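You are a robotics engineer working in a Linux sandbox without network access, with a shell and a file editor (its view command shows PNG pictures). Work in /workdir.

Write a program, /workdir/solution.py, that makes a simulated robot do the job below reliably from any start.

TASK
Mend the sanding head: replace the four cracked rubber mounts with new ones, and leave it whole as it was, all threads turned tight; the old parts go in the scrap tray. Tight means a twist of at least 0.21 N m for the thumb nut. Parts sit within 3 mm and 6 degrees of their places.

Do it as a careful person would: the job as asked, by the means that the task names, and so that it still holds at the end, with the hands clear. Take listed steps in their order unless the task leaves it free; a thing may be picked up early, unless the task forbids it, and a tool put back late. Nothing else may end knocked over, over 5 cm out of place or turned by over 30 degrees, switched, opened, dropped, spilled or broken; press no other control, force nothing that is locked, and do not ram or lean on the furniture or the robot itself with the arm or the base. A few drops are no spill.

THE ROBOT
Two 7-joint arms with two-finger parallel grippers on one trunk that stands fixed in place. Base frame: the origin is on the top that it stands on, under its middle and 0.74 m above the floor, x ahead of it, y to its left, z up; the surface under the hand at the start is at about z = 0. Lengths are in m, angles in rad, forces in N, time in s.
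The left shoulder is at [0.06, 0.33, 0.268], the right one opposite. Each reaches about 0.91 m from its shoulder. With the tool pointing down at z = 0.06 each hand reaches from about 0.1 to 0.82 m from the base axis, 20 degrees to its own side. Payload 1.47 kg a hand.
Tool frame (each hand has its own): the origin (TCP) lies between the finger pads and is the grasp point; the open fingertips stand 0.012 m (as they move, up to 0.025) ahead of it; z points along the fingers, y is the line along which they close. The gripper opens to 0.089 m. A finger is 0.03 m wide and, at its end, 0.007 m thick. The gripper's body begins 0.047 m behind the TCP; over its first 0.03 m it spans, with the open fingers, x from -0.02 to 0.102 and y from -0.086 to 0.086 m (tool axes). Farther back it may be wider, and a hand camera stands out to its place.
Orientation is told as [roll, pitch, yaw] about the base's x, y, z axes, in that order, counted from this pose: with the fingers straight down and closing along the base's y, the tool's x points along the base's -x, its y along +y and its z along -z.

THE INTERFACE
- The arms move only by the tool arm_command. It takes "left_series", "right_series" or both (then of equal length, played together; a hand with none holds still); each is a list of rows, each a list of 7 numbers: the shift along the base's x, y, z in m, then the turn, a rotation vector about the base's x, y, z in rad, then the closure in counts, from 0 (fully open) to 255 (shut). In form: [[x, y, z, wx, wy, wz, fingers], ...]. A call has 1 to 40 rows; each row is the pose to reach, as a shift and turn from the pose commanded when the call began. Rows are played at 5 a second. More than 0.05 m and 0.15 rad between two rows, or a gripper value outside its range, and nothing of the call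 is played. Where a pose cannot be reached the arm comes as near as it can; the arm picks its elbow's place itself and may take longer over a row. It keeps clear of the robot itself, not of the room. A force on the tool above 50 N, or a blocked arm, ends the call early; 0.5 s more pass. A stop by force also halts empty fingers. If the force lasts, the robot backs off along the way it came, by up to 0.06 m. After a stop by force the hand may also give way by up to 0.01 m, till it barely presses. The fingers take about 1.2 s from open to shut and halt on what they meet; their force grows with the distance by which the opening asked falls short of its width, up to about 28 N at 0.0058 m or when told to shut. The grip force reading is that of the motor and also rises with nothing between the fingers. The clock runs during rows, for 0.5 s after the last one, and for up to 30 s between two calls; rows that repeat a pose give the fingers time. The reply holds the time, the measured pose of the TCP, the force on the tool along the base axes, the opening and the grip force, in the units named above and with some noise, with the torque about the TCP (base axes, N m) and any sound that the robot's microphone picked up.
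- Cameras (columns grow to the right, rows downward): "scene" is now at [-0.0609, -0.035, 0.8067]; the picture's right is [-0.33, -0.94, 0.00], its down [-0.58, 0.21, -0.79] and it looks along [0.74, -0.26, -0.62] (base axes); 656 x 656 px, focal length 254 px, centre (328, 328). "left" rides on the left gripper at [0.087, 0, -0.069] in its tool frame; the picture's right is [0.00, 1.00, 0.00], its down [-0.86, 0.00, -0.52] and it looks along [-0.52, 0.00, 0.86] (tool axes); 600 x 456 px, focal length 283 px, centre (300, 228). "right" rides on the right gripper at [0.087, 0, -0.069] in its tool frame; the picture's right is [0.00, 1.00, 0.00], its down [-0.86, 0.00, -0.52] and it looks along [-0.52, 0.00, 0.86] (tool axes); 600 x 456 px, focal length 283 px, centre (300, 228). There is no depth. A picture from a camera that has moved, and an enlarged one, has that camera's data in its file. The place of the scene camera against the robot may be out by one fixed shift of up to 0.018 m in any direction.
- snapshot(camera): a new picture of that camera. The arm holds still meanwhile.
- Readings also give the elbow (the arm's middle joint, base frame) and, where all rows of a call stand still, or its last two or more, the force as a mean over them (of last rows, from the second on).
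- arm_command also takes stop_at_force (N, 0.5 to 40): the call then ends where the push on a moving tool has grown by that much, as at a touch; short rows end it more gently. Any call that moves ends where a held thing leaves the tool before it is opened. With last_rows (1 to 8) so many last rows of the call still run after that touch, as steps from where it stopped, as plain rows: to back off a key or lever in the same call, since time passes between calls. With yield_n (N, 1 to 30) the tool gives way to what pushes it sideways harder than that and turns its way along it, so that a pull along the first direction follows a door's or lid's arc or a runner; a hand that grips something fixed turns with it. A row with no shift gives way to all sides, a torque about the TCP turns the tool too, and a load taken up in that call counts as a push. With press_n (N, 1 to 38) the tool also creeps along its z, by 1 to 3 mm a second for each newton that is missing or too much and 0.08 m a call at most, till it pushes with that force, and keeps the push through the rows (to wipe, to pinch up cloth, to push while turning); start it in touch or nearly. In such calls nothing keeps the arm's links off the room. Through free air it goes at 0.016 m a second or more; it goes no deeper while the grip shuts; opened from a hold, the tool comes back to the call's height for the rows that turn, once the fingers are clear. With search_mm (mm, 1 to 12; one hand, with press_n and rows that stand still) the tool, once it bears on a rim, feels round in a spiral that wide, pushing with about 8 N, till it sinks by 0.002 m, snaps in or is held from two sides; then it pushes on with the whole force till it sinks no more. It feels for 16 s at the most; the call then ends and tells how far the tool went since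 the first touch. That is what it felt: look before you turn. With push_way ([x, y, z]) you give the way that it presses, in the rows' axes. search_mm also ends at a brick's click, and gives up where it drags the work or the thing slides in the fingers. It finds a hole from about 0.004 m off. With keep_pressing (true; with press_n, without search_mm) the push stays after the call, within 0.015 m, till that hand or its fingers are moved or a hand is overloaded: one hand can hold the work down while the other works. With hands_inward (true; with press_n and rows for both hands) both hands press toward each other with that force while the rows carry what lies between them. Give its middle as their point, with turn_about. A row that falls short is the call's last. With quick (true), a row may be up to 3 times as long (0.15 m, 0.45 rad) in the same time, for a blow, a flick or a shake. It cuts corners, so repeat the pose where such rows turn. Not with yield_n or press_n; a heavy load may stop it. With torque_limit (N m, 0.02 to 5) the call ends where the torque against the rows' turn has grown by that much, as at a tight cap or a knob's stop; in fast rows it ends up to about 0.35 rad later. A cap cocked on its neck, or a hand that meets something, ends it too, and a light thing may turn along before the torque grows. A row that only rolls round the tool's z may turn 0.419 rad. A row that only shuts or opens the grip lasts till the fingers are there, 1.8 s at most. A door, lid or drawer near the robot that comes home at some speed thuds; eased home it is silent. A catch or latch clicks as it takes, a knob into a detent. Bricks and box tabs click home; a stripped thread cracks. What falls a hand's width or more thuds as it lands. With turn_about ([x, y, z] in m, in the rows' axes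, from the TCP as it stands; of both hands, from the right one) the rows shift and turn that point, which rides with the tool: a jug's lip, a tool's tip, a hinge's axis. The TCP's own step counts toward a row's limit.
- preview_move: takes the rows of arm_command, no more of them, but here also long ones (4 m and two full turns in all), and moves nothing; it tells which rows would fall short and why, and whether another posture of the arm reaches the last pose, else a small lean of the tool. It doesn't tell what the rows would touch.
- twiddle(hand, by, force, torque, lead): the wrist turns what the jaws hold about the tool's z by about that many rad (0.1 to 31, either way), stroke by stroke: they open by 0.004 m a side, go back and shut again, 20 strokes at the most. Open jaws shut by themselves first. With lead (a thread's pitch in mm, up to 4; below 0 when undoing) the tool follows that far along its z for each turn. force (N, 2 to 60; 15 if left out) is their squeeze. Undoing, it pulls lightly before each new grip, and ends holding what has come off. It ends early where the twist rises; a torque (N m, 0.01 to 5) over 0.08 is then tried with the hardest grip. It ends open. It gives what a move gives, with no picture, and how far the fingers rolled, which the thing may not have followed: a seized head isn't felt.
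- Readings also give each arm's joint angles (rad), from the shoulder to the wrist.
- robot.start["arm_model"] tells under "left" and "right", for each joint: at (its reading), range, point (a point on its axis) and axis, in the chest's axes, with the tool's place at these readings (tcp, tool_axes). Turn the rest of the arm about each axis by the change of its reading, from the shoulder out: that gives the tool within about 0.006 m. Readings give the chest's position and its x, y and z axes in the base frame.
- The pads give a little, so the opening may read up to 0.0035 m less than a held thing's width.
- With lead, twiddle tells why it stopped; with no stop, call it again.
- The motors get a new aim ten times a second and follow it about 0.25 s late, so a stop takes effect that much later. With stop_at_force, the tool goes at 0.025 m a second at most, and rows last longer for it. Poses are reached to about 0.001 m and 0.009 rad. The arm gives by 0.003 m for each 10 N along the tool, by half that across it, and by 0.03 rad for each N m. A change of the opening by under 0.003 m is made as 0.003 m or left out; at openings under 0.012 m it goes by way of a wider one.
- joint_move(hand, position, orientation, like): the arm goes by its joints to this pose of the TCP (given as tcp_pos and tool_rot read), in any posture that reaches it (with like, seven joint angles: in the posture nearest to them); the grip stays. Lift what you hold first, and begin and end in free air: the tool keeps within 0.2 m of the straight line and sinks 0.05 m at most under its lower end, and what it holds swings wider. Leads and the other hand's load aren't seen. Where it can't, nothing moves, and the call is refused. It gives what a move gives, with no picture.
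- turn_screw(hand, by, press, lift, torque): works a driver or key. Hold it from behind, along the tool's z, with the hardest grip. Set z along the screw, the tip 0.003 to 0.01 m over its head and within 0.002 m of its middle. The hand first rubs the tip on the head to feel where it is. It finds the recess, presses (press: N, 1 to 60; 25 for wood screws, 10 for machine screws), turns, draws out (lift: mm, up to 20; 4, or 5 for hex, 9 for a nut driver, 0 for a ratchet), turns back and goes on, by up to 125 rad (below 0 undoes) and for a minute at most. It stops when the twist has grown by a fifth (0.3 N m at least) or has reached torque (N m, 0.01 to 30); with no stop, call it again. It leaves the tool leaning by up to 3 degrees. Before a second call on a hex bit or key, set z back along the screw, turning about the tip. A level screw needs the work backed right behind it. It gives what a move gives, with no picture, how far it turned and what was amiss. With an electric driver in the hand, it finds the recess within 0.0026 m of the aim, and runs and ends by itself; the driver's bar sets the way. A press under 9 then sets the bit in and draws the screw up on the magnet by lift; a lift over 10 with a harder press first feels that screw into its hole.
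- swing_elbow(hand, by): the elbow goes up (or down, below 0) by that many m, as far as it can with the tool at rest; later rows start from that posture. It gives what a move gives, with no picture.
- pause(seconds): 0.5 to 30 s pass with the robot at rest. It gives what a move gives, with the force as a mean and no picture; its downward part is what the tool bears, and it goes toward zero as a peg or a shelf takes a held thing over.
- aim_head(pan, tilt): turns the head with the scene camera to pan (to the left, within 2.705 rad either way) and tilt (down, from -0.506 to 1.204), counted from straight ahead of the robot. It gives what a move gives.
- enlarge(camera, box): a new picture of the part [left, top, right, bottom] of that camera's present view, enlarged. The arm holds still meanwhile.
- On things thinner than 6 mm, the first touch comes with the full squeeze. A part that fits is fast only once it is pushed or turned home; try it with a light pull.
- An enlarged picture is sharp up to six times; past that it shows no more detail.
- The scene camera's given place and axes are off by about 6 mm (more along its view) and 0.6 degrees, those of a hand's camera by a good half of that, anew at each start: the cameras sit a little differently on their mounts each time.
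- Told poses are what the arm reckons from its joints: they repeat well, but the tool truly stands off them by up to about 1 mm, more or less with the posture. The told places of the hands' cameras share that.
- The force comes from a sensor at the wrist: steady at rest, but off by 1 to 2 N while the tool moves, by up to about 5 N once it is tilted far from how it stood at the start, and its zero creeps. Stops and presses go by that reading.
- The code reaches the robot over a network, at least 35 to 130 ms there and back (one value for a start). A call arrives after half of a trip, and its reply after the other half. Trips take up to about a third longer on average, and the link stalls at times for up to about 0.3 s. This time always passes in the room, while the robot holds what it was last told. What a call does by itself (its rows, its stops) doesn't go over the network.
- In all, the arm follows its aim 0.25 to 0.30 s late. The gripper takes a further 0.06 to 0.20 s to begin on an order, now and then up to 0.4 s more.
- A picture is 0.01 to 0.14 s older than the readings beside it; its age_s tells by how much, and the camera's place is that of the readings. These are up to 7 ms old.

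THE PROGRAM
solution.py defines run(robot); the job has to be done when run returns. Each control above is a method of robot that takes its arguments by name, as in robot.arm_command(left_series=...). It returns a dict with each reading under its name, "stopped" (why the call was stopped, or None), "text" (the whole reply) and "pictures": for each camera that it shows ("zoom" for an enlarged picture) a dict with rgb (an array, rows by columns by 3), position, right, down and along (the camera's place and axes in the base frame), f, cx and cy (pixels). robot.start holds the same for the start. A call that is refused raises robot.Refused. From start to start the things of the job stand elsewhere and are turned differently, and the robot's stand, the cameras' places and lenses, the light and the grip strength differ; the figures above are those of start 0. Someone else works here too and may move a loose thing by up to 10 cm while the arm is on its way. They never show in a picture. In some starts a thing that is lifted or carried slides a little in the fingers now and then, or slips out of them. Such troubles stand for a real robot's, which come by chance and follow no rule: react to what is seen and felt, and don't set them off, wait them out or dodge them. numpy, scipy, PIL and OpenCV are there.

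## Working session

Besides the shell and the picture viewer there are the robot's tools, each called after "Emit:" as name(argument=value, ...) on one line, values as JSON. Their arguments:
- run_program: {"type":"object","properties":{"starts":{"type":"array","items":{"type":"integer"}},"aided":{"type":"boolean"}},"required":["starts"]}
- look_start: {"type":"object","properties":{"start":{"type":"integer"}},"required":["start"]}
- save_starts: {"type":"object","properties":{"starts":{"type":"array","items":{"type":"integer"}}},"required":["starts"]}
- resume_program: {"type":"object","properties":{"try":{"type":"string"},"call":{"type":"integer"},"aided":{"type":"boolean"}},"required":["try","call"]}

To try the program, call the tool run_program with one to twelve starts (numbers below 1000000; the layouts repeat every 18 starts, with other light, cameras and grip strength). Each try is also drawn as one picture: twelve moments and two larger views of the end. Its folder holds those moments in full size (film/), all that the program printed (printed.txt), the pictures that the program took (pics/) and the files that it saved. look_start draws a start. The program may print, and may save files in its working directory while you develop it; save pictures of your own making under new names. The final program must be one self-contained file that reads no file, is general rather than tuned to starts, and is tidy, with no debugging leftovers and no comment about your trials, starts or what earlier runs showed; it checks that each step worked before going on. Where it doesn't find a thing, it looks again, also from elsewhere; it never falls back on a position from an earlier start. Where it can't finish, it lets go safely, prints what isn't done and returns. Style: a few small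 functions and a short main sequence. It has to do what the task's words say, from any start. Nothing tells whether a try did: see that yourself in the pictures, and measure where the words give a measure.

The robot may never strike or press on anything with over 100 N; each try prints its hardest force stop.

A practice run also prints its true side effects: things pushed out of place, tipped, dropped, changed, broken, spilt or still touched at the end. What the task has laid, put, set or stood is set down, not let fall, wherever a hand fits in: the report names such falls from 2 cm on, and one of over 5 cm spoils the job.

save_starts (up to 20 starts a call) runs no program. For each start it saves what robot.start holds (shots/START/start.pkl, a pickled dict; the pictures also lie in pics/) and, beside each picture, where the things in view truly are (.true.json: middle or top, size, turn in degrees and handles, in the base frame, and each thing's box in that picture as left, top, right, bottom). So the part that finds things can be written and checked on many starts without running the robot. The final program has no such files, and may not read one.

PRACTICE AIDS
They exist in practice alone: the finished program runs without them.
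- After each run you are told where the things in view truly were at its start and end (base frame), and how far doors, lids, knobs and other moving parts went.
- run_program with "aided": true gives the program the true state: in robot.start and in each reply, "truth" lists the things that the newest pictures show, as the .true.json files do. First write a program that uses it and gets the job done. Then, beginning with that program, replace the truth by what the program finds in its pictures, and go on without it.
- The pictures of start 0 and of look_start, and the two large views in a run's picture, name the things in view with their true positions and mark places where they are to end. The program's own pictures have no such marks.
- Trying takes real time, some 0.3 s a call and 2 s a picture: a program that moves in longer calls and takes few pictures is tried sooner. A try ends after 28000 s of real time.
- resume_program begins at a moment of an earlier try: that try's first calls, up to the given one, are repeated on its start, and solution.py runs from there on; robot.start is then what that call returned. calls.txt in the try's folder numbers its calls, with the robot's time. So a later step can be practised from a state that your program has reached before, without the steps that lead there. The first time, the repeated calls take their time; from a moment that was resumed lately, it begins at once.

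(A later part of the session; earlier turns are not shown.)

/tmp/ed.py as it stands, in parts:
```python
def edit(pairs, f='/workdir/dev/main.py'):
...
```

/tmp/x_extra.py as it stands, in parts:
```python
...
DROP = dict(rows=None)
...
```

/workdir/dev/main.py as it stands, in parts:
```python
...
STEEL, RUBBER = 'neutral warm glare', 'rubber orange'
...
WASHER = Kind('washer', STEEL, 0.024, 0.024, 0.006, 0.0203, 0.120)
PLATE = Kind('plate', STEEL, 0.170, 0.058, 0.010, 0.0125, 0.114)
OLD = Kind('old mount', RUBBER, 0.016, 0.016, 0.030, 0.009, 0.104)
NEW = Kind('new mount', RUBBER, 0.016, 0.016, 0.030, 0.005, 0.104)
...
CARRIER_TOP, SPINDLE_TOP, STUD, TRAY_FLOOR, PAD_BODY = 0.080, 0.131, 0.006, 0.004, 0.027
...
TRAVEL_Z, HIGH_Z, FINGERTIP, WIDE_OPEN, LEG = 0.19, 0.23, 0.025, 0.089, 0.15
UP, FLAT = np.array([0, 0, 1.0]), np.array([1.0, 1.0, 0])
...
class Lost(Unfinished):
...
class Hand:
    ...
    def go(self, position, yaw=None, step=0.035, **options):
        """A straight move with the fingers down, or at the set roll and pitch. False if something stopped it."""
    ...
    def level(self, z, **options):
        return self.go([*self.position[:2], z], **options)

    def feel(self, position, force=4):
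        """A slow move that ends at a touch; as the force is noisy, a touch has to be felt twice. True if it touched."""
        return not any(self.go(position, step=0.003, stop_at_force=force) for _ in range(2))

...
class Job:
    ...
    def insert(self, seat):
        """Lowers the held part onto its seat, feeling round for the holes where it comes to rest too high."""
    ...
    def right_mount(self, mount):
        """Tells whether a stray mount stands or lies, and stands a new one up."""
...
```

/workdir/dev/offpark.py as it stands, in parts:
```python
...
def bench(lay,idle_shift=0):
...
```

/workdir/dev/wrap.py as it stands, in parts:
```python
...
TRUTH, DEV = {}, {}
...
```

```bash
cd /workdir; sed -n 330,640p dev/main.py
```

```text
    def swing(self, by):
        self.note(self.robot.swing_elbow(hand=self.side, by=float(by)))

    def mind_elbow(self, goal):
        """A low elbow meets the trunk; by the wall, an upright one can rise into a shelf or fall toward the wall."""
        if self.by_wall and self.lean() < 0.015:
            self.turn_elbow_inward()
        if self.by_wall and self.lean() < (0.13 if apart(goal, self.shoulder) > 0.32 else 0.21):
            self.swing(-0.03)
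        elif abs(self.lean()) > 0.245:
            self.swing(max(0.02, 0.45 - self.read('elbow')[2]))

    def turn_elbow_inward(self):
        for station in (self.position * FLAT, self.shoulder + [0.55, 0, 0]):
            self.go(station + max(self.position[2], HIGH_Z) * UP)
            if self.lean() < -0.05:
                self.swing(0.1)
            for side in (-1, 1):
                like = [side * np.pi / 2 - self.bearing(station), side * 0.6, -side * 1.4, 2.1, -side * 0.6, 1.2,
                        self.read('joint angles')[6]]
                with suppress(self.robot.Refused):
                    self.note(self.robot.joint_move(hand=self.side, position=self.position.tolist(),
                                                    orientation=wrapped(self.angles).tolist(), like=np.array(like).tolist()))
                if self.lean() >= 0.015:
                    return
        raise Unfinished('the elbow cannot be kept clear of the wall')

    def jaws(self, opening):
        self.opening = opening
        self.play(np.zeros((1, 6)), trust=0)

    def grasp(self, thing, narrowest=0.75):
        self.held, self.narrowest = thing, narrowest
        self.jaws(0)

    def let_go(self, opening):
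        self.held = None
        self.jaws(opening)

    def press(self, force, **options):
        return self.play(np.zeros((2 if options else 10, 6)), trust=1, press_n=force, **options)

    def twiddle(self, by, **options):
        """Turns a nut, with the first stroke in the middle of the wrist's range."""
        self.go(self.position, self.angles[2] + np.sign(by) * np.pi / 2 - self.mirror * self.read('joint angles')[6])
        text = self.note(self.robot.twiddle(hand=self.side, by=by, lead=float(np.sign(by)) * THREAD_PITCH, **options))
        self.opening = float(self.read('width'))
        return text

    def look(self, point=None, radius=1.0):
        """A view from the hand at rest, enlarged round the point if one is given."""
        self.note(self.robot.pause(seconds=0.5), trust=0)
        frame = Rotation.from_euler('xyz', self.read('tool_rot')).apply(self.camera)
        frame[0] += self.read('tcp_pos')
        if point is None:
            picture = self.robot.snapshot(camera=self.side)['pictures'][self.side]
        else:
            size, ray = np.array(self.lens['rgb'].shape[1::-1]), frame[1:] @ (point - frame[0])
            half = size * np.clip(self.lens['f'] * radius / ray[2] / size[1], 1 / 12, 1 / 2)
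            middle = np.clip(size / 2 + self.lens['f'] * ray[:2] / ray[2], half, size - half)
            box = [int(round(edge)) for edge in np.r_[middle - half, middle + half]]
            picture = self.robot.enlarge(camera=self.side, box=box)['pictures']['zoom']
        if self.gains is None:
            self.gains = white_balance(picture)
        return View(picture, 0 if self.gains is None else self.gains, frame, self.fix)

    def open_fingers(self):
        return [Thing(FINGER, self.position + turned([0, y, 0.05], self.angles[2]), self.angles[2]) for y in (-0.068, 0.068)]


# ---------------------------------------------------------------- finding room

def opening_for(kind):
    return kind.width + (0.026 if kind is PAD else 0.014)


def hand_boxes(kind):
    """The open hand as boxes round the tool point: back, front, half width, underside."""
    half = opening_for(kind) / 2
    return [(-0.015, 0.015, half + 0.008, -0.025), (-0.018, 0.018, half + 0.016, -0.015),
            (-0.02, 0.02, half + 0.03, 0.01), (-0.02, 0.02, half + 0.042, 0.025),
            (-0.102, 0.02, 0.05, 0.047), (-0.02, 0.02, 0.086, 0.047), (-0.102, 0.058, 0.06, 0.078)]


def slanted_hand_boxes(kind):
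    """The further room that the hand needs to stand a thing on its end."""
    end, floor = kind.length / 2, -kind.height - kind.grip
    return [(0, end + 0.1, 0.09, floor + 0.02), (0, end + 0.16, 0.07, floor + 0.04), (0, end + 0.27, 0.09, floor + 0.09),
            (-end - 0.12, 0, 0.07, floor + (0.052 if kind is PAD else 0.016))]


def ease(hand, cloud, position, yaw, boxes):
    """How well a pose suits the hand: its gap to the obstacles, up to 0.02 m, less what is awkward for the arm."""
    x, y, z = turned(cloud[cloud[:, 2] > position[2] - FINGERTIP - 0.001] - position, -yaw).T
    gap = min(np.max([back - x, x - front, abs(y) - half, 2 * (under - z)], 0).min(initial=0.02)
              for back, front, half, under in boxes)
    cramped = max(0, (0.36 if hand.by_wall else 0.33) - apart(position, hand.shoulder))
    return 2 * gap - 0.2 * cramped - (abs(hand.wrist_turn(position, yaw)) > 2.4)


class Bench:
    """What is known of the workplace: the head, the things, and where the green bench and the grey top lie bare."""
    STEP = 0.005

    def __init__(self, head, views, idle_hand):
        self.head, self.idle_hand, self.things = head, idle_hand, []
        self.cells = head.point(lattice(0.55, 0.4, self.STEP)) * FLAT
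        u, v, _ = np.moveaxis(head.local(self.cells), -1, 0)
        self.green, grey = (self.opened(np.max([view.shows(colour, self.cells) for view in views], 0) > 0.9)
                            for colour in ('green', 'slate'))
        hull = cv2.convexHull(cv2.findNonZero(self.green.astype('u1')))
        outline = cv2.fillConvexPoly(np.zeros(u.shape, 'u1'), hull, 1) > 0
        self.inland = v - v[outline].min()
        self.grey = grey & (u < u[outline].min()) & (self.inland > 0) & (v < 0.2) & (apart(self.cells, 0) > 0.2)
        self.ground = outline | (cv2.dilate(self.grey.astype('u1'), np.ones((9, 9))) > 0) & (self.inland > 0)
        self.clutter = ~self.green & (outline | (v > 0) & (u > u[outline].min())) & ((abs(u) > 0.1) | (abs(v) > 0.08))

    def tint(self, views):
        """The gains that give the grey top its true, faintly blue colour, by which it differs from steel."""
        colours = np.vstack([view.sample(view.rgb, self.cells)[self.grey & (view.shows('slate', self.cells) > 0.9)]
                             for view in views])
        return TOP_GREY / np.median(colours / colours[:, 1:2], 0) if len(colours) > 100 else 1

    @staticmethod
    def opened(mask):
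        return cv2.morphologyEx(mask.astype('u1'), cv2.MORPH_OPEN, np.ones((3, 3))) > 0

    def at(self, grid, points):
        index = np.round(self.head.local(points)[..., :2] / self.STEP).astype(int) + np.array(grid.shape) // 2
        index = np.clip(index, 0, np.array(grid.shape) - 1)
        return grid[index[..., 0], index[..., 1]]

    def seat(self, kind, u=0.0, v=0.0):
        yaw = self.head.yaw + (np.pi / 2 if kind in (OLD, NEW) else np.pi)
        return Thing(kind, self.head.point([u, v, kind.seat - PAD.seat]), yaw, loose=False)

    def add(self, thing):
        self.things.append(thing)
        return thing

    def obstacles(self, but=None):
        """Points on the tops of all that the hand must keep off; clutter of unknown shape counts as tall."""
        fixed = [lattice(0.086, 0.038, 0.01) + CARRIER_TOP * UP, lattice(0.07, 0.055, 0.01) + 0.008 * UP,
                 lattice(0.012, 0.03, 0.01) + [0, 0.065, 0.07], SPINDLE_TOP * UP]
        clouds = [self.head.point(points - PAD.seat * UP) for points in fixed]
        clouds += [self.idle_hand + lattice(0.05, 0.05, 0.01), self.cells[::2, ::2][self.clutter[::2, ::2]] + 0.27 * UP]
        for thing in set(self.things) - {but}:
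            kind = thing.kind
            clouds.append(thing.point(rim(thing)[0] if kind is TRAY else lattice(kind.length / 2, kind.width / 2, 0.008)))
            if thing.loose and kind in (PAD, PLATE):  # room for the fingers that will fetch it
                clouds.append(thing.point(lattice(0.012, kind.width / 2 + 0.016, 0.008)))
        return np.vstack([cloud.reshape(-1, 3) for cloud in clouds])

    def parking_place(self, hand, kind, but=None, for_tipping=False):
        """A bare spot near the head with room for the hand. The plate goes to the far end, which leaves more room."""
        free = ~np.any([thing.covers(self.cells) for thing in self.things if thing.loose and thing is not but], 0)
        margin = self.STEP * np.max([cv2.distanceTransform((bare & free).astype('u1'), cv2.DIST_L2, 3)
                                     for bare in (self.green, self.grey)], 0)
        reach, detour = apart(self.cells, hand.shoulder), apart(np.linspace(self.head.top, self.cells, 12), self.idle_hand)
        roomy = (margin > kind.width / 2 + 0.012) & (reach > 0.24) & (reach < 0.66) & (detour.min(0) > 0.17)
        cloud, footprint = self.obstacles(but), lattice(kind.length / 2, kind.width / 2, 0.01)
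        boxes = hand_boxes(kind) + [(-kind.length / 2, kind.length / 2, kind.width / 2, -0.1)]
        boxes += slanted_hand_boxes(kind) if for_tipping else []

        def yaws(spot):
            if for_tipping:  # the hand leans across the arm, and never back toward the wall
                return hand.bearing(spot) + np.pi * np.array([0.35, 0.5, 0.65] + [-0.35, -0.5, -0.65] * (not hand.by_wall))
            return self.head.yaw + np.pi * np.array([1, 0.5, 1.5, 0.85, 1.15])

        def merit(place):
            edge = self.at(margin, place.point(footprint)).min()
            return -1 if edge < 0.008 else (
                ease(hand, cloud, place.top + kind.grip * UP, place.yaw, boxes)
                + 0.2 * min(edge, 0.04) + 0.05 * min(self.at(self.inland, place.top), 0.12)
                - 0.04 * apart(place.top, self.head.top) - 0.004 * abs(hand.wrist_turn(place.top, place.yaw))
                - 0.01 * (kind.colour == STEEL and self.at(self.grey, place.top))
                + 0.07 * (kind is PLATE) * apart(place.top, hand.shoulder))
        best = max((Thing(kind, spot + kind.height * UP, yaw) for spot in self.cells[::3, ::3][roomy[::3, ::3]]
                    for yaw in yaws(spot)), key=merit, default=None)
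        if best is None or merit(best) < -0.03:
            raise Unfinished(f'there is no room to put the {kind.name} down')
        return best


# ---------------------------------------------------------------- first look

def guess_head(robot):
    """Where the pad, or failing that the middle of the bench, shows in the first pictures."""
    views = [View(picture, gains, camera_frame(picture)) for picture in robot.start['pictures'].values()
             if (gains := white_balance(picture)) is not None]
    floor = lattice(0.8, 0.8, 0.01)
    green = [floor[(view.shows('green', floor) > 0.9) & (apart(floor, 0) < 0.75)] for view in views]
    if not sum(map(len, green)):
        raise Unfinished('the bench is not in view')
    middle = Thing(PAD, np.median(np.vstack(green), 0) + PAD.seat * UP)
    pad, score = match(views, middle, 0.3)
    return pad if score > 0.2 else middle


def find_head(hand, guess):
    """Finds the pad from above, then measures it from three sides, which also tells how the camera truly sits."""
    bearing = hand.bearing(guess.top)
    hand.level(0.305)
    hand.go(guess.top * FLAT + 0.305 * UP)
    for shift in ((0, 0, 0), (0.1, 0, 0), (0, 0.1, 0), (0, -0.1, 0)):
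        hand.travel(guess.top * FLAT + 0.3 * UP + turned(shift, bearing), bearing + np.pi)
        hand.gains = None
        views = [hand.look()]
        head, score = match(views, guess, 0.25)
        if score > 0.5:
            break
    else:
        raise Unfinished('the sanding head was not found')
    head.yaw = bearing + wrapped(head.yaw - bearing, np.pi)
    for u, turn in ((0, 1.5), (0, 1), (-0.04, 0.5), (0.05, 0.5)):
        hand.travel(head.point([u, 0, 0.065]), head.yaw + turn * np.pi)
        views.append(hand.look())
    if fit(views[1:], head, (0.012, 0.005, 0.002), hand.fix) < 0.5:
        raise Unfinished('the sanding head could not be measured')
    return head, views


def stand_aside(hand, head):
    """Takes the idle hand out of the way if it hangs over the open side of the workplace."""
    u, v, z = head.local(hand.position)
    if v < 0:
        hand.go(head.point([u - 0.05, min(v, -0.45), z]))
    return hand.position


# ---------------------------------------------------------------- the job

class Job:
    def __init__(self, robot):
        guess = guess_head(robot)
        self.hand, self.idle = (Hand(robot, side) for side in ('left', 'right')[::1 if guess.top[1] > 0 else -1])
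        self.guess, self.bench, self.spare_mounts = guess, None, []

    def survey(self):
        head, views = find_head(self.hand, self.guess)
        idle_hand = stand_aside(self.idle, head)
        views += [self.look_over(head, *pose) for pose in BENCH_VIEWS]
        bench = self.bench = Bench(head, views, idle_hand)
        self.hand.gains *= bench.tint(views)
        self.tray, self.block = (bench.add(match(views, Thing(kind, head.top * FLAT + 0.016 * UP), 0.4)[0])
                                 for kind in (TRAY, BLOCK))
        self.tray.top[2] = TRAY.height
        bench.clutter = bench.opened(bench.clutter & ~self.tray.covers(bench.cells, 0.03)
                                     & ~self.block.covers(bench.cells, 0.03))
        self.parts = {kind: bench.add(bench.seat(kind)) for kind in (PAD, NUT, WASHER, PLATE)}
        self.old_mounts = [bench.add(bench.seat(OLD, *hole)) for hole in MOUNT_HOLES]
        self.locate(self.tray)
        self.find_spares()

    def look_over(self, head, u, v, turn):
        self.hand.travel(head.point([u, v, 0.13]), head.yaw + turn * np.pi)
        return self.hand.look()

    def look_down(self, thing):
        """Brings the camera straight over the thing, with a long thing lying across the picture."""
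        def station(yaw):
            return thing.top * FLAT + turned([0.08 - 0.4 * thing.kind.width, 0, 0], yaw) + height * UP
        hand, cloud, height = self.hand, self.bench.obstacles(), max(TRAVEL_Z, thing.top[2] + 0.08)
        yaws = thing.yaw + np.pi * (np.arange(0, 2, 0.25) if thing.round else np.array([0.5, 1.5]))
        yaw = max(yaws, key=lambda yaw: ease(hand, cloud, station(yaw), yaw, hand_boxes(thing.kind))
                  - 0.002 * abs(wrapped(yaw - hand.angles[2])))
        reach = station(yaw) * FLAT - hand.shoulder
        hand.travel(hand.shoulder + reach * max(1, 0.27 / apart(reach, 0)) + height * UP, yaw)
        return hand.look(thing.top, 0.02 + 0.6 * thing.kind.length)

    def spot(self, thing, least=0.8):
        """Measures the thing at or near its place; the view that showed it, or None."""
        for _ in range(3):
            view = self.look_down(thing)
            found, score, share = measure(view, thing)
            if score < 0.4:
                return None
            settled = apart(found.top, thing.top) < 0.012 and abs(found.yaw - thing.yaw) < 0.3
            thing.move_to(found)
            if settled:
                return view if share > 0.4 or score > least else None
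        return None

    def locate(self, thing):
        return self.spot(thing) or self.search(thing, thing)

    def head_top(self):
        return CARRIER_TOP if self.parts[PLATE].loose else PLATE.seat

    def search(self, outline, thing):
        """Looks over the whole workplace, and on the head, for the outline of a thing that fell or was moved."""
        bench, kind, finds = self.bench, outline.kind, []
        twins = [other for other in bench.things if other is not thing and other.kind.colour == kind.colour]
        self.hand.level(HIGH_Z)
        self.hand.jaws(WIDE_OPEN)
        for pose in BENCH_VIEWS + [(0.0, -0.05, 1.5), (0.1, -0.05, 1)]:
            view = self.look_over(bench.head, *pose)
            for other in twins + self.hand.open_fingers():
                view.hide(other)
            for floor, reach in ((0, 0.55), (self.head_top(), 0.09)):
                middle = Thing(kind, bench.head.top * FLAT + (floor + kind.height) * UP, outline.yaw)
                finds.append(match([view], middle, reach, lambda points: bench.at(bench.ground & ~bench.clutter, points)))
        for found, score in sorted(finds, key=lambda find: -find[1])[:4]:
            outline.move_to(found)
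            with suppress(Unfinished):
                if score > 0.3 and (view := self.spot(outline, 0.5)):
                    return view
        raise Unfinished(f'the {kind.name} was not found')

    def sound(self, point, yaw, above=0.02):
```

```bash
cd /workdir; sed -n 640,930p dev/main.py; cat build.sh dev/wrap.py drop.sh
```

```text
    def sound(self, point, yaw, above=0.02):
        """The height of what lies at the point, felt with the shut fingers."""
        hand = self.hand
        hand.level(max(hand.position[2], point[2] + FINGERTIP + above))
        hand.jaws(0)
        hand.travel(point + (FINGERTIP + above) * UP, yaw)
        hand.feel(point * FLAT + max(FINGERTIP, point[2] + FINGERTIP - above) * UP)
        return hand.position[2] - FINGERTIP

    def find_spares(self):
        view = self.locate(self.block)
        self.bench.things = [thing for thing in self.bench.things if thing not in self.spare_mounts]
        self.spare_mounts = []
        for _ in MOUNT_HOLES:
            mount, score = match([view], Thing(NEW, self.block.top + (NEW.height - STUD) * UP, self.block.yaw), 0.1,
                                 self.block.covers)
            if score > 0.35:
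                view.hide(mount)
                self.spare_mounts.append(self.bench.add(mount))

    def next_spare(self, mount):
        """Lets the mount be one of those on the block. False if one is missing there."""
        self.find_spares()
        if len(self.spare_mounts) + sum(thing.kind is NEW and not thing.loose for thing in self.bench.things) < 4:
            return False
        self.bench.things.remove(self.spare_mounts[-1])
        mount.move_to(self.spare_mounts.pop())
        return True

    def grip_yaw(self, thing, top):
        cloud, boxes = self.bench.obstacles(but=thing), hand_boxes(thing.kind)
        turns = np.radians(np.arange(-180, 180, 15) if thing.round else [0, 180])
        return thing.yaw + max(turns, key=lambda turn: ease(self.hand, cloud, top + thing.kind.grip * UP,
                                                            thing.yaw + turn, boxes) - 0.002 * abs(turn))

    def pick(self, thing):
        hand, kind = self.hand, thing.kind
        if thing.loose and not self.spot(thing):
            raise Lost(f'the {kind.name} is not where it was left')
        yaw = self.grip_yaw(thing, thing.top) if thing.loose else thing.yaw
        grip = thing.top + kind.grip * UP
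        hand.travel(grip * FLAT + TRAVEL_Z * UP, yaw)
        hand.jaws(opening_for(kind))
        hand.go(thing.top + (FINGERTIP + 0.01) * UP, yaw)
        if hand.feel(grip, 6):
            if hand.position[2] > grip[2] + 0.003:
                raise Lost(f'the {kind.name} is not where it was seen')
            hand.level(hand.position[2] + 0.001)
        if kind is NUT and not thing.loose:
            self.undo_nut(grip)
        hand.grasp(thing)
        if thing.loose and kind in (PAD, PLATE):
            self.check_grip(thing)
        hand.level(hand.position[2] + 0.012, step=0.004)
        thing.loose = True
        hand.level(TRAVEL_Z)

    def check_grip(self, thing):
        """A long thing that was moved at the last moment may be held off its middle."""
        view = self.hand.look()
        found, score = match([view], thing, 0.08)
        fit([view], found, (0.006, 0.002))
        if score < 0.4 or abs(found.local(self.hand.position)[0]) > 0.006:
            raise Lost(f'the {thing.kind.name} is not held by its middle')

    def undo_nut(self, grip):
        """Turns the nut back until it follows a light pull."""
        hand = self.hand
        for _ in range(6):
            if 'come off' in hand.twiddle(-25):
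                return
            height = min(hand.position[2], grip[2] + THREAD_LENGTH)
            hand.level(height)
            hand.jaws(0)
            if not hand.feel(hand.position + 0.005 * UP):
                return
            hand.level(height)
            hand.jaws(opening_for(NUT))
        raise Unfinished('the nut does not come off')

    def release(self, place, opening=None):
        hand, thing = self.hand, self.hand.held
        thing.move_to(place)
        hand.let_go(opening or opening_for(thing.kind))
        hand.level(hand.position[2] + 0.03, step=0.015)

    def set_down(self, place):
        rest = place.top + place.kind.grip * UP
        self.hand.travel(rest + 0.04 * UP, place.yaw)
        if not self.hand.feel(rest - 0.008 * UP) or self.hand.position[2] > rest[2] + 0.012:
            raise Unfinished(f'the place for the {place.kind.name} is not clear')
        self.release(place)

    def scrap(self, spot):
        mount = self.hand.held
        self.locate(self.tray)
        top = self.tray.point([*spot, TRAY_FLOOR + mount.kind.height - TRAY.height])
        self.set_down(Thing(mount.kind, top, self.grip_yaw(mount, top)))
        if not self.spot(mount):
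            raise Lost('the old mount is not where it was set down')

    def insert(self, seat):
        """Lowers the held part onto its seat, feeling round for the holes where it comes to rest too high."""
        hand, kind = self.hand, seat.kind
        home = seat.top + kind.grip * UP
        entry = {NEW: STUD, PLATE: 0.028, WASHER: 0.018, NUT: 0.012, PAD: 0.02}[kind]
        rests_at = home[2] + (THREAD_LENGTH + 0.001 if kind is NUT else 0)
        hand.travel(home + (entry + 0.01) * UP, seat.yaw)
        hand.feel(home - 0.004 * UP)
        if kind is PAD:
            hand.press(25)
        for width in (4, 4, 8):
            if hand.position[2] < rests_at + 0.0015:
                break
            hand.press(25 if kind is PAD else 8, search_mm=width)
        thing = hand.held
        if kind is NUT:
            self.tighten_nut(home)
            hand.held = thing
        self.release(seat)
        if not self.sits_home(seat):
            thing.loose = True
            raise Lost(f'the {kind.name} does not sit in its place')

    def tighten_nut(self, home):
        """Works in single strokes, since a wrist at the end of its range drives the elbow aside."""
        self.hand.held = None
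        for _ in range(24):
            if 'torque asked for' in self.hand.twiddle(3, torque=NUT_TWIST):
                return
            self.hand.go(home + 0.002 * UP, step=0.003, stop_at_force=6)
        raise Unfinished('the nut does not come tight')

    def sits_home(self, seat):
        """Touches the top of a fitted part, beside the spindle, to tell its height."""
        touch = seat.point([0, 0, STUD] if seat.kind is NEW else [0.021, 0, 0])
        return abs(self.sound(touch, seat.yaw) - touch[2]) < 0.0025

    def recover(self, thing):
        """Finds a part whose place is not known, and sees to it that it can be picked up in the usual way."""
        kind = thing.kind
        if kind is NEW and self.next_spare(thing):
            return
        outline = Thing(OUTLINES.get(kind, kind), thing.top, thing.yaw)
        self.search(outline, thing)
        thing.move_to(outline)
        thing.top[2] = outline.top[2] = self.sound(outline.point([0.021 * (kind is PAD), 0, 0]),
                                                   self.grip_yaw(thing, thing.top), 0.05)
        if kind.colour == RUBBER:
            self.right_mount(thing)
        elif not self.spot(thing):
            self.fetch(thing, outline, self.bench.parking_place(self.hand, kind, thing))
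            if kind is PAD and not self.spot(thing):
                self.turn_over(thing, outline)

    def fetch(self, thing, outline, place):
        """Takes a part that lies askew and presses it down on a bare place, aslant if it stood on its edge."""
        hand = self.hand
        thing.move_to(outline)
        floor = self.head_top() if thing.top[2] > self.head_top() else 0
        hand.travel(thing.top * FLAT + HIGH_Z * UP, self.grip_yaw(thing, thing.top))
        hand.jaws(WIDE_OPEN if thing.kind in (PAD, PLATE) else 0.045)
        hand.feel(thing.top * FLAT + max(thing.top[2] + thing.kind.grip - 0.01, floor + FINGERTIP + 0.001) * UP, 6)
        hand.grasp(thing, 0.12)
        hand.level(HIGH_Z, step=0.015)
        hand.travel(place.top * FLAT + HIGH_Z * UP, place.yaw)
        if hand.read('width') < 0.7 * thing.kind.width:
            hand.tilt = np.copysign(0.6, np.sin(place.yaw - hand.bearing(place.top))), 0
        hand.level(0.12)
        hand.feel(place.top * FLAT, 10)
        self.release(place, WIDE_OPEN)

    def right_mount(self, mount):
        """Tells whether a stray mount stands or lies, and stands a new one up."""
        kind, lying = NEW if mount.kind is NEW else OLD, Thing(LYING, mount.top)
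        mount.kind, mount.top = kind, mount.top - STUD * UP
        if self.spot(mount):
            return
        if not self.spot(lying, 0.6):
            raise Lost(f'the {kind.name} cannot be made out')
        mount.kind = LYING
        mount.move_to(lying)
        if kind is NEW:
            try:
                place = self.bench.parking_place(self.hand, LYING, mount, for_tipping=True)
                self.pick(mount)
                self.set_down(place)
                self.tip(mount, self.aligned(lying, place), (0.008, 0.018), (0.016, 0.0185), 1.05)
                mount.top = lying.top * FLAT + NEW.height * UP
            finally:
                mount.kind = NEW

    def aligned(self, outline, place):
        """The outline, measured afresh where it was just put down."""
        outline.move_to(place)
        if not self.spot(outline, 0.4):
            raise Lost(f'the {outline.kind.name} is not where it was left')
        return outline

    def turn_over(self, pad, outline):
        """Stands the pad on its end and lays it down on its other face."""
        place = self.bench.parking_place(self.hand, PAD, pad, for_tipping=True)
        self.fetch(pad, self.aligned(outline, pad), place)
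        self.tip(pad, self.aligned(outline, place), (PAD_BODY / 2, PAD.length / 2), (0.075, 0.0155), 1.0)
        self.tip(pad, outline, (PAD.length / 2, PAD.height - PAD_BODY / 2), (PAD_BODY / 2 - 0.002, 0.065), 1.4)
        pad.move_to(outline)

    def tip(self, thing, place, heights, grip, slant):
        """Tips a thing back by a quarter turn about its middle, which is at the two heights before and after.
        The grip is told from that middle, ahead and up; slant is the pitch of the hand as it takes hold."""
        hand, over = self.hand, place.top * FLAT + HIGH_Z * UP
        hand.travel(over + turned([grip[0], 0, 0], place.yaw), place.yaw)
        hand.jaws(opening_for(thing.kind))
        hand.tilt = 0, slant
        hand.level(HIGH_Z)
        hand.level(heights[0] + grip[1] + 0.045)
        hand.feel(hand.position * FLAT + (heights[0] + grip[1]) * UP, 6)
        hand.grasp(thing)
        hand.level(HIGH_Z, step=0.02)
        hand.tilt = 0, slant - np.pi / 2
        if not hand.go(over - turned([grip[1], 0, 0], place.yaw)):
            raise Unfinished(f'the {thing.kind.name} cannot be turned over')
        hand.level(heights[1] + grip[0] + 0.025)
        hand.feel(hand.position - 0.04 * UP, 3)
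        hand.let_go(opening_for(thing.kind) + 0.005)
        hand.level(HIGH_Z, step=0.02)

    def transfer(self, thing, deliver, *where):
        for _ in range(6):
            try:
                if thing.lost:
                    self.recover(thing)
                    thing.lost = False
                self.pick(thing)
                return deliver(*where)
            except Lost:
                thing.lost = thing.loose
                self.hand.let_go(opening_for(thing.kind))
        raise Unfinished(f'the {thing.kind.name} could not be brought to its place')

    def take_apart(self):
        places = {kind: self.bench.add(self.bench.parking_place(self.hand, kind)) for kind in (PLATE, PAD, WASHER, NUT)}
        for kind, part in self.parts.items():
            self.bench.things.remove(places[kind])
            self.transfer(part, self.set_down, places[kind])

    def scrap_old_mounts(self):
        for mount, spot in zip(self.old_mounts, SCRAP_SPOTS):
            self.transfer(mount, self.scrap, spot)

    def fit_new_mounts(self):
        for hole in MOUNT_HOLES:
            mount = self.bench.add(Thing(NEW, self.block.top))
            mount.lost = True
            self.transfer(mount, self.insert, self.bench.seat(NEW, *hole))

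    def put_together(self):
        for kind in (PLATE, WASHER, NUT, PAD):
            self.transfer(self.parts[kind], self.insert, self.bench.seat(kind))

    def stand_clear(self):
        hand = self.hand
        with suppress(Unfinished):
            if hand.held:
                place = self.bench.parking_place(hand, hand.held.kind, hand.held)
                hand.travel(place.top * FLAT + HIGH_Z * UP, place.yaw)
        with suppress(Lost):
            if hand.held:
                hand.feel(hand.position * FLAT)
                hand.let_go(opening_for(hand.held.kind))
        hand.level(max(hand.position[2], HIGH_Z))


def run(robot):
    job, steps = None, [Job.survey, Job.take_apart, Job.scrap_old_mounts, Job.fit_new_mounts, Job.put_together]
    try:
        job = Job(robot)
        while steps:
            steps[0](job)
            steps.pop(0)
    except (Unfinished, robot.Refused) as trouble:
        print(f'Stopped: {trouble}. Not done:', ', '.join(step.__name__.replace('_', ' ') for step in steps))
    if job:
        job.stand_clear()
#!/bin/bash
# build.sh [extra.py]
cd /workdir; python3 - "$1" <<'P'
import sys
w=open('dev/wrap.py').read()
if sys.argv[1]: w=w.replace('#EXTRA',open(sys.argv[1]).read())
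s=open('dev/main.py').read()+w
compile(s,'solution.py','exec'); open('solution.py','w').write(s)
P

# ======== development wrapper
import builtins, pickle, traceback, time as _time
np.set_printoptions(precision=4, suppress=True, linewidth=200)
LOG = open('log.txt', 'w')
TRUTH, DEV = {}, {}
def log(*a):
    builtins.print(*a, file=LOG, flush=True)
def print(*a):
    log('PRINT', *a); builtins.print(*a)
def _short(t):
    return f"{t['name'][:9]} {t['centre']} y{t['yaw']} t{t['tilt']}"
class Cap(BaseException):
    pass
class Spy:
    def __init__(s, robot):
        s._r = robot; s.start = robot.start; s.Refused = robot.Refused; s.n = 0; s.seen = set(); s.last = None; s.pics = []; s.t0 = _time.time(); s.tries = 0
    def __getattr__(s, name):
        f = getattr(s._r, name)
        def call(**kw):
            s.tries += 1
            if s.tries > 1600 or _time.time() - s.t0 > 3000: raise Cap
            try: r = f(**kw)
            except s.Refused as e:
                log('REFUSED', name, e); raise
            s.n += 1
            if name == "preview_move": log(f"  {s.n} preview", r["text"][:150].replace("\n", " ")); return r
            side = next((k[:-7] for k in kw if k.endswith('_series')), kw.get('hand', DEV['job'].hand.side if name == 'pause' else None))
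            opts = {k: v for k, v in kw.items() if not k.endswith('_series') and k not in ('hand', 'like', 'position', 'orientation', 'seconds')}
            if side:
                extra = [l[:170] for l in r['text'].split('\n') if not l.startswith(('time', 'left_', 'right_', 'chest', 'head pan', 'hardest press', 'stops so far')) and 'joints allow' not in l]
                g = lambda k: np.array(r[side + '_' + k]); s.last = {k: r[side + '_' + k] for k in ('tcp_pos', 'tool_rot', 'width')}
                log(f"  {s.n} {name[:7]} t={r['time']} p={g('tcp_pos')} r={g('tool_rot')} F={g('ft_force')} w={g('width')} q={g('joint angles').round(2)}", opts or '', extra or '')
                if name == 'twiddle' and 'keys' not in DEV: DEV['keys'] = 1; log('      T keys', list(r))
            else:
                log(f"  {s.n} {name}")
                h = DEV['job'].hand
                s.pics.append(dict(n=s.n, arm=s.last, truth=r.get('truth'), fix=h.fix.copy(), held=h.held.kind.name if h.held else None))
            if r.get('truth') is not None:
                TRUTH['now'] = [t for t in r['truth'] if 'centre' in t and any(k in t['name'] for k in ('pad', 'nut', 'washer', 'mount', 'tray', 'block')) and 'walnut' not in t['name']]
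                new = [_short(t) for t in TRUTH['now'] if _short(t) not in s.seen]
                s.seen.update(new)
                if new: log('      T', '; '.join(new))
            return r
        return call
NAMES = {'pad': 'sanding pad', 'plate': 'pad plate', 'washer': 'washer', 'nut': 'nut', 'old mount': 'cracked', 'lying mount': 'mount', 'mount': 'mount', 'new mount': 'new rubber', 'tray': 'tray', 'block': 'block'}
def _err(thing):
    c = [t for t in TRUTH.get('now', []) if NAMES[thing.kind.name] in t['name']]
    if not c: return 'no truth'
    t = min(c, key=lambda t: np.linalg.norm(np.array(t['centre'][:2]) - thing.top[:2]))
    return f"err {((thing.top[:2] - t['centre'][:2]) * 1e3).round(1)} yaw {np.degrees(wrapped(thing.yaw - np.radians(t['yaw']), np.pi / 2)) * (not thing.round):.1f} tilt {t['tilt']}"
def _hook(owner, name, before=None, after=None):
    f = owner[name] if isinstance(owner, dict) else getattr(owner, name)
    def g(*a, **k):
        memo = before(*a, **k) if before else None
        try: r = f(*a, **k)
        except Unfinished as e:
            if not getattr(e, 'told', 0): e.told = 1; log('RAISE', type(e).__name__, e, 'in', name)
            raise
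        if after: after(r, memo, *a, **k)
        return r
    g.__name__ = name
    if isinstance(owner, dict): owner[name] = g
    else: setattr(owner, name, g)
G = globals()
_hook(Job, '__init__', before=lambda s, robot: DEV.update(job=s))
_hook(G, 'match', after=lambda r, m, *a, **k: DEV.update(score=r[1]))
_hook(G, 'fit', after=lambda r, m, *a, **k: DEV.update(share=r))
_hook(G, 'find_head', after=lambda r, m, hand, guess: log('head', r[0].top, round(np.degrees(r[0].yaw), 2), _err(r[0]), 'share %.2f' % DEV['share'], 'fix', hand.fix, 'guess off %.3f' % apart(guess.top, r[0].top)))
_hook(Job, 'spot', before=lambda s, t, *a: t.top.copy(), after=lambda r, m, s, t, *a: log('spot' if r else 'NOSPOT', t.kind.name, 'score %.2f share %.2f' % (DEV['score'], DEV['share']), _err(t), 'moved %.1f' % (1e3 * apart(m, t.top))))
_hook(Job, 'search', before=lambda s, t, *a: log('SEARCH', t.kind.name), after=lambda r, m, s, t, *a: log('FOUND', t.kind.name, t.top, _err(t)))
_hook(Job, 'fetch', before=lambda s, t, *a: log('FETCH', t.kind.name, t.top), after=lambda r, *a: log('fetched'))
_hook(Job, 'tip', before=lambda s, t, p, *a: log('TIP', t.kind.name, p.top, p.yaw, a))
_hook(Job, 'right_mount', before=lambda s, t: log('RIGHT', t.kind.name, t.top), after=lambda r, m, s, t: log('righted', t.kind.name, t.top))

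_hook(Job, 'find_spares', after=lambda r, m, s: log('spares', len(s.spare_mounts)))
_hook(Job, 'pick', before=lambda s, t: log('pick', t.kind.name))
_hook(Job, 'insert', before=lambda s, t: log('insert', t.kind.name))
_hook(Job, 'set_down', before=lambda s, t, *a: log('set_down', t.kind.name))
_hook(Job, 'transfer')
_hook(G, 'fit', after=lambda r, m, views, t, *a, **k: DEV.update(fitted=t))
_hook(Job, 'check_grip', after=lambda r, m, s, t: log('grip', t.kind.name, 'score %.2f share %.2f' % (DEV['score'], DEV['share']), _err(DEV['fitted']), 'off %.1f' % (1e3 * apart(DEV['fitted'].top, s.hand.position))))
_hook(Job, 'release', before=lambda s, p, *a: log('release', p.kind.name, 'dz %.1f' % (1e3 * (s.hand.position[2] - p.top[2] - p.kind.grip))))
_hook(Job, 'sits_home', after=lambda r, m, s, seat: log('home' if r else 'NOTHOME', seat.kind.name, 'dz %.1f' % (1e3 * (s.hand.position[2] - seat.top[2] - FINGERTIP - STUD * (seat.kind.name == 'new mount')))))
_hook(Bench, 'parking_place', after=lambda r, m, s, hand, kind, *a, **k: (log('park', kind.name, s.head.local(r.top)[:2], round(np.degrees(r.yaw - s.head.yaw)), 'r %.2f' % apart(r.top, hand.shoulder)), dev_map(s, r)))
def dev_map(bench, extra):
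    im = np.dstack([bench.grey * 120, bench.green * 160 + bench.grey * 80, bench.grey * 120]).astype('u1')
    bench.things.append(extra); c = bench.obstacles(); bench.things.pop(); i = np.round(bench.head.local(c)[:, :2] / bench.STEP).astype(int) + np.array(im.shape[:2]) // 2
    ok = (i >= 0).all(1) & (i < im.shape[:2]).all(1); im[i[ok, 0], i[ok, 1]] = np.c_[255 - np.minimum(c[ok, 2], .27) * 900, 0 * c[ok, 2], 255 + 0 * c[ok, 2]]
    cv2.imwrite('map.png', cv2.resize(im.transpose(1, 0, 2)[::-1], None, fx=2, fy=2, interpolation=0))
#EXTRA
_run = run
def run(robot):
    spy = DEV['spy'] = Spy(robot)
    try: _run(spy); spy.snapshot(camera=DEV['job'].hand.side)
    except (Exception, Cap): log('CRASH', traceback.format_exc()); builtins.print(traceback.format_exc()[-300:])
    j = DEV['job']
    pickle.dump(dict(pics=spy.pics, head=(j.bench.head.top, j.bench.head.yaw) if j.bench else None, gains=j.hand.gains, fix=j.hand.fix, camera=j.hand.camera), open('dev.pkl', 'wb'))
    log('END calls', spy.n, 'real', round(_time.time() - spy.t0))
#!/bin/bash
cd /workdir; cat dev/x_drop.py dev/sc_$1.py > /tmp/x_extra.py; ./build.sh /tmp/x_extra.py
```

```bash
cd /workdir; cat dev/x_drop.py; ls dev; for f in dev/sc_*.py; do echo "--- $f"; cat $f; done; cat ev.py; cat dev/ed.py; ls runs | tail -30
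```

```text
# practice only: opens the fingers in mid-carry to stage a fallen part for the recovery code
import random
DROP = dict(rows=None)
_play = Hand.play
def _dropping_play(s, rows, trust=0.3, **options):
    moving = np.abs(np.asarray(rows)).max() > 1e-6
    if DROP['rows'] is None or not s.held or not moving or options or s.held.kind.name not in DROP['kinds']:
        return _play(s, rows, trust, **options)
    if DROP['rows'] >= len(rows) and not (len(rows) and rows[-1][2] < -0.02):
        DROP['rows'] -= len(rows)
        return _play(s, rows, trust, **options)
    k, DROP['rows'] = min(DROP['rows'], len(rows) - 1), None
    if DROP.get('roll'):
        s.position = s.read('tcp_pos'); s.angles = np.r_[s.read('tool_rot')[:2], s.angles[2]]
        s.level(HIGH_Z); axis = turned([1, 0, 0], s.angles[2]) * DROP['roll']
        _play(s, [[0, 0, 0, *(axis * i / 10)] for i in range(1, 11)], 1)
        log('DROP rolled', s.held.kind.name)
        s.opening = WIDE_OPEN
        return _play(s, np.zeros((1, 6)), 1)
    log('DROP', s.held.kind.name, 'row', k, 'of', len(rows))
    s.opening = s.held.kind.width + 0.008
    series = [[*map(float, row), 255.0 if i < k else 255 * (1 - s.opening / WIDE_OPEN)] for i, row in enumerate(rows)]
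    series += series[-1:] * 3 if len(rows) - k < 4 else []
    reply = s.robot.arm_command(**{s.side + '_series': series})
    reply['text'] += '\nleft the tool'
    return s.note(reply, trust)
Hand.play = _dropping_play
def arm(kinds, lo=3, hi=22, roll=0):
    DROP.update(kinds=kinds, rows=random.randint(lo, hi), roll=roll)
_tr = Job.transfer
def _transfer(s, thing, deliver, *where):
    plan = DROP['plan'](thing)
    if plan: arm([thing.kind.name], **plan)
    _tr(s, thing, deliver, *where)
    if plan: log('DELIVERED', thing.kind.name, 'undropped' * (DROP['rows'] is not None))
    DROP['rows'] = None
Job.transfer = _transfer
def _nothing(s): pass
#SCENARIO
__pycache__
collect.py
ed.py
main.py
main_v1.py
main_v2.py
main_v3.py
main_v4.py
main_v5.py
offline.py
offpark.py
offtip.py
old_solution.py
sc_flip.py
sc_pad.py
shotstat.py
t_col.py
t_guess.py
t_spares.py
t_spot.py
t_wb.py
wrap.py
x1.py
x_drop.py
x_prev.py
x_survey.py
--- dev/sc_flip.py
DROP['plan'] = lambda thing: None
def take_apart(s):
    pad = s.parts[PAD]; h = s.hand
    s.transfer(pad, s.set_down, s.bench.parking_place(h, PAD, pad))
    log('DROP pad staged by turning over')
    s.turn_over(pad, Thing(OUTLINES[PAD], pad.top)); pad.lost = True
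    s.transfer(pad, s.insert, s.bench.seat(PAD)); log('DELIVERED')
Job.take_apart = take_apart
Job.scrap_old_mounts = Job.fit_new_mounts = Job.put_together = _nothing
--- dev/sc_pad.py
DROP['plan'] = lambda thing: dict(lo=2, hi=20)
def take_apart(s):
    random.seed(float(s.bench.head.top[0]))
    for _ in range(3):
        s.transfer(s.parts[PAD], s.set_down, s.bench.parking_place(s.hand, PAD, s.parts[PAD]))
        s.transfer(s.parts[PAD], s.insert, s.bench.seat(PAD))
Job.take_apart = take_apart
Job.scrap_old_mounts = Job.fit_new_mounts = Job.put_together = _nothing
"""ev.py runprefix [-v]: unusual events per run"""
import sys,re,glob,numpy as np
verbose='-v' in sys.argv
for d in sorted((d for a in sys.argv[1].split(',') for d in glob.glob(f'runs/{a}*')),key=lambda d:(d[5:8],int(d.split('start')[1]))):
    out=[]; n='0'; searches=0; errs=[]; homes=[]; step=''; t=''
    for l in open(d+'/log.txt'):
        l=l.rstrip()
        if l.startswith('      T'): continue
        m=re.match(r'  (\d+) ',l)
        if m:
            n=m.group(1); searches+='search_mm' in l
            mm=re.search(r't=(\S+)',l); t=mm.group(1) if mm else t
            m=re.search(r'\[["\'].*\]$',l)
            if not m: continue
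            msgs=[x[:110] for x in eval(m.group(0)) if not re.search('changed by as much|fingers rolled|strokes|heard: (pop|snap)$|went since|it sank|come off its|torque asked for|elbow|approached as far as the arm can: row 1$',x)]
            if msgs: out.append(f"{n} [{step}] "+re.search(r'w=\S+',l).group(0)+' '+'; '.join(msgs))
            continue
        w=l.split() or ['']
        if w[0] in ('pick','insert','set_down'): step=l; continue
        if w[0] in('spot','head'):
            m=re.search(r'err \[([^\]]*)\]',l); e=np.linalg.norm(np.array(m.group(1).split(),float)) if m else 0; errs.append(e)
            m=re.search(r'moved (\S+)',l); sc=re.search(r'score (\S+)',l); sh=re.search(r'share (\S+)',l)
            if e<2.5 and (not m or float(m.group(1))<(32 if int(n)<55 else 9 if 'new' in l else 4)) and (not sc or float(sc.group(1))>0.55) and float(sh.group(1))>0.55 and not verbose: continue
        elif w[0]=='grip':
            if float(w[3])>.6 and not verbose: continue
        elif w[0]=='release':
            if abs(float(w[-1]))<(2.2 if w[1]!='nut' else 4.5) and not verbose: continue
        elif w[0]=='home':
            homes.append(float(w[-1]))
            if abs(homes[-1])<1.6 and not verbose: continue
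        elif w[0] in('spares','park') and not verbose: continue
        elif w[0]=='END': out.insert(0,l+f' t={t} searches {searches} homes {len(homes)} err mean %.1f'%np.mean(errs or [0])); continue
        out.append(f'{n} '+l[:150])
    print('==',d[5:],*out[:1]); 
    for o in out[1:int(sys.argv[2]) if len(sys.argv)>2 and sys.argv[2].isdigit() else 12]: print('   ',o)
def edit(pairs, f='/workdir/dev/main.py'):
    s = open(f).read()
    for a, b in pairs:
        if isinstance(a, tuple):
            i = s.index(a[0]); j = s.index(a[1], i); s = s[:i] + b + s[j:]
        else:
            assert s.count(a) >= 1, a
            s = s.replace(a, b)
    open(f, 'w').write(s)
024_start11
024_start12
024_start15
024_start8
025_start54
025_start55
025_start56
025_start57
025_start58
025_start59
025_start60
025_start61
025_start62
031_start56
032_start56
033_start56
034_start56
035_start56
036_start56
036_start57
036_start58
036_start61
036_start63
036_start64
036_start65
036_start66
036_start67
036_start68
036_start69
036_start70
```

```bash
cd /workdir; cp dev/main.py dev/main_v6.py; python3 - <<'P'
import sys; sys.path.insert(0,'dev')
from ed import edit
edit([
("""        hand.go(thing.top + (FINGERTIP + 0.01) * UP, yaw)
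        if hand.feel(grip, 6):
""","""        hand.go(thing.top + (FINGERTIP + 0.01) * UP, yaw, step=0.01, stop_at_force=10)
        if hand.feel(grip, 6):
"""),
("""        hand.level(hand.position[2] + 0.012, step=0.004)
        thing.loose = True
        hand.level(TRAVEL_Z)
""","""        hand.level(hand.position[2] + 0.012, step=0.004)
        thing.loose = True
        if kind in (PLATE, WASHER) and thing.top[2] > CARRIER_TOP:  # these would jam on the spindle if hurried
            hand.level(SPINDLE_TOP + kind.height + kind.grip + 0.004, step=0.004)
        hand.level(TRAVEL_Z)
"""),
("""        if kind.colour == RUBBER:
            self.right_mount(thing)
""","""        if thing.top[2] < 0.003:
            raise Lost(f'the {kind.name} is not where it was seen')
        if kind.colour == RUBBER:
            self.right_mount(thing)
"""),
("thing.lost = thing.loose\n","thing.lost = thing.loose or thing.kind is OLD\n"),
])
P
cat > dev/sc_mount.py <<'P'
_count = dict(n=0)
def _plan(thing):
    if thing.kind not in (OLD, NEW): return None
    _count['n'] += 1
    if _count['n'] == 1: random.seed(float(DEV['job'].bench.head.top[0]))
    return dict(lo=2, hi=12) if _count['n'] in (2, 5, 7) else None
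DROP['plan'] = _plan
Job.put_together = _nothing
P
./drop.sh mount; grep -n "PLATE, WASHER) and" -A3 dev/main.py
```

```text
695:        if kind in (PLATE, WASHER) and thing.top[2] > CARRIER_TOP:  # these would jam on the spindle if hurried
696-            hand.level(SPINDLE_TOP + kind.height + kind.grip + 0.004, step=0.004)
697-        hand.level(TRAVEL_Z)
698-
```

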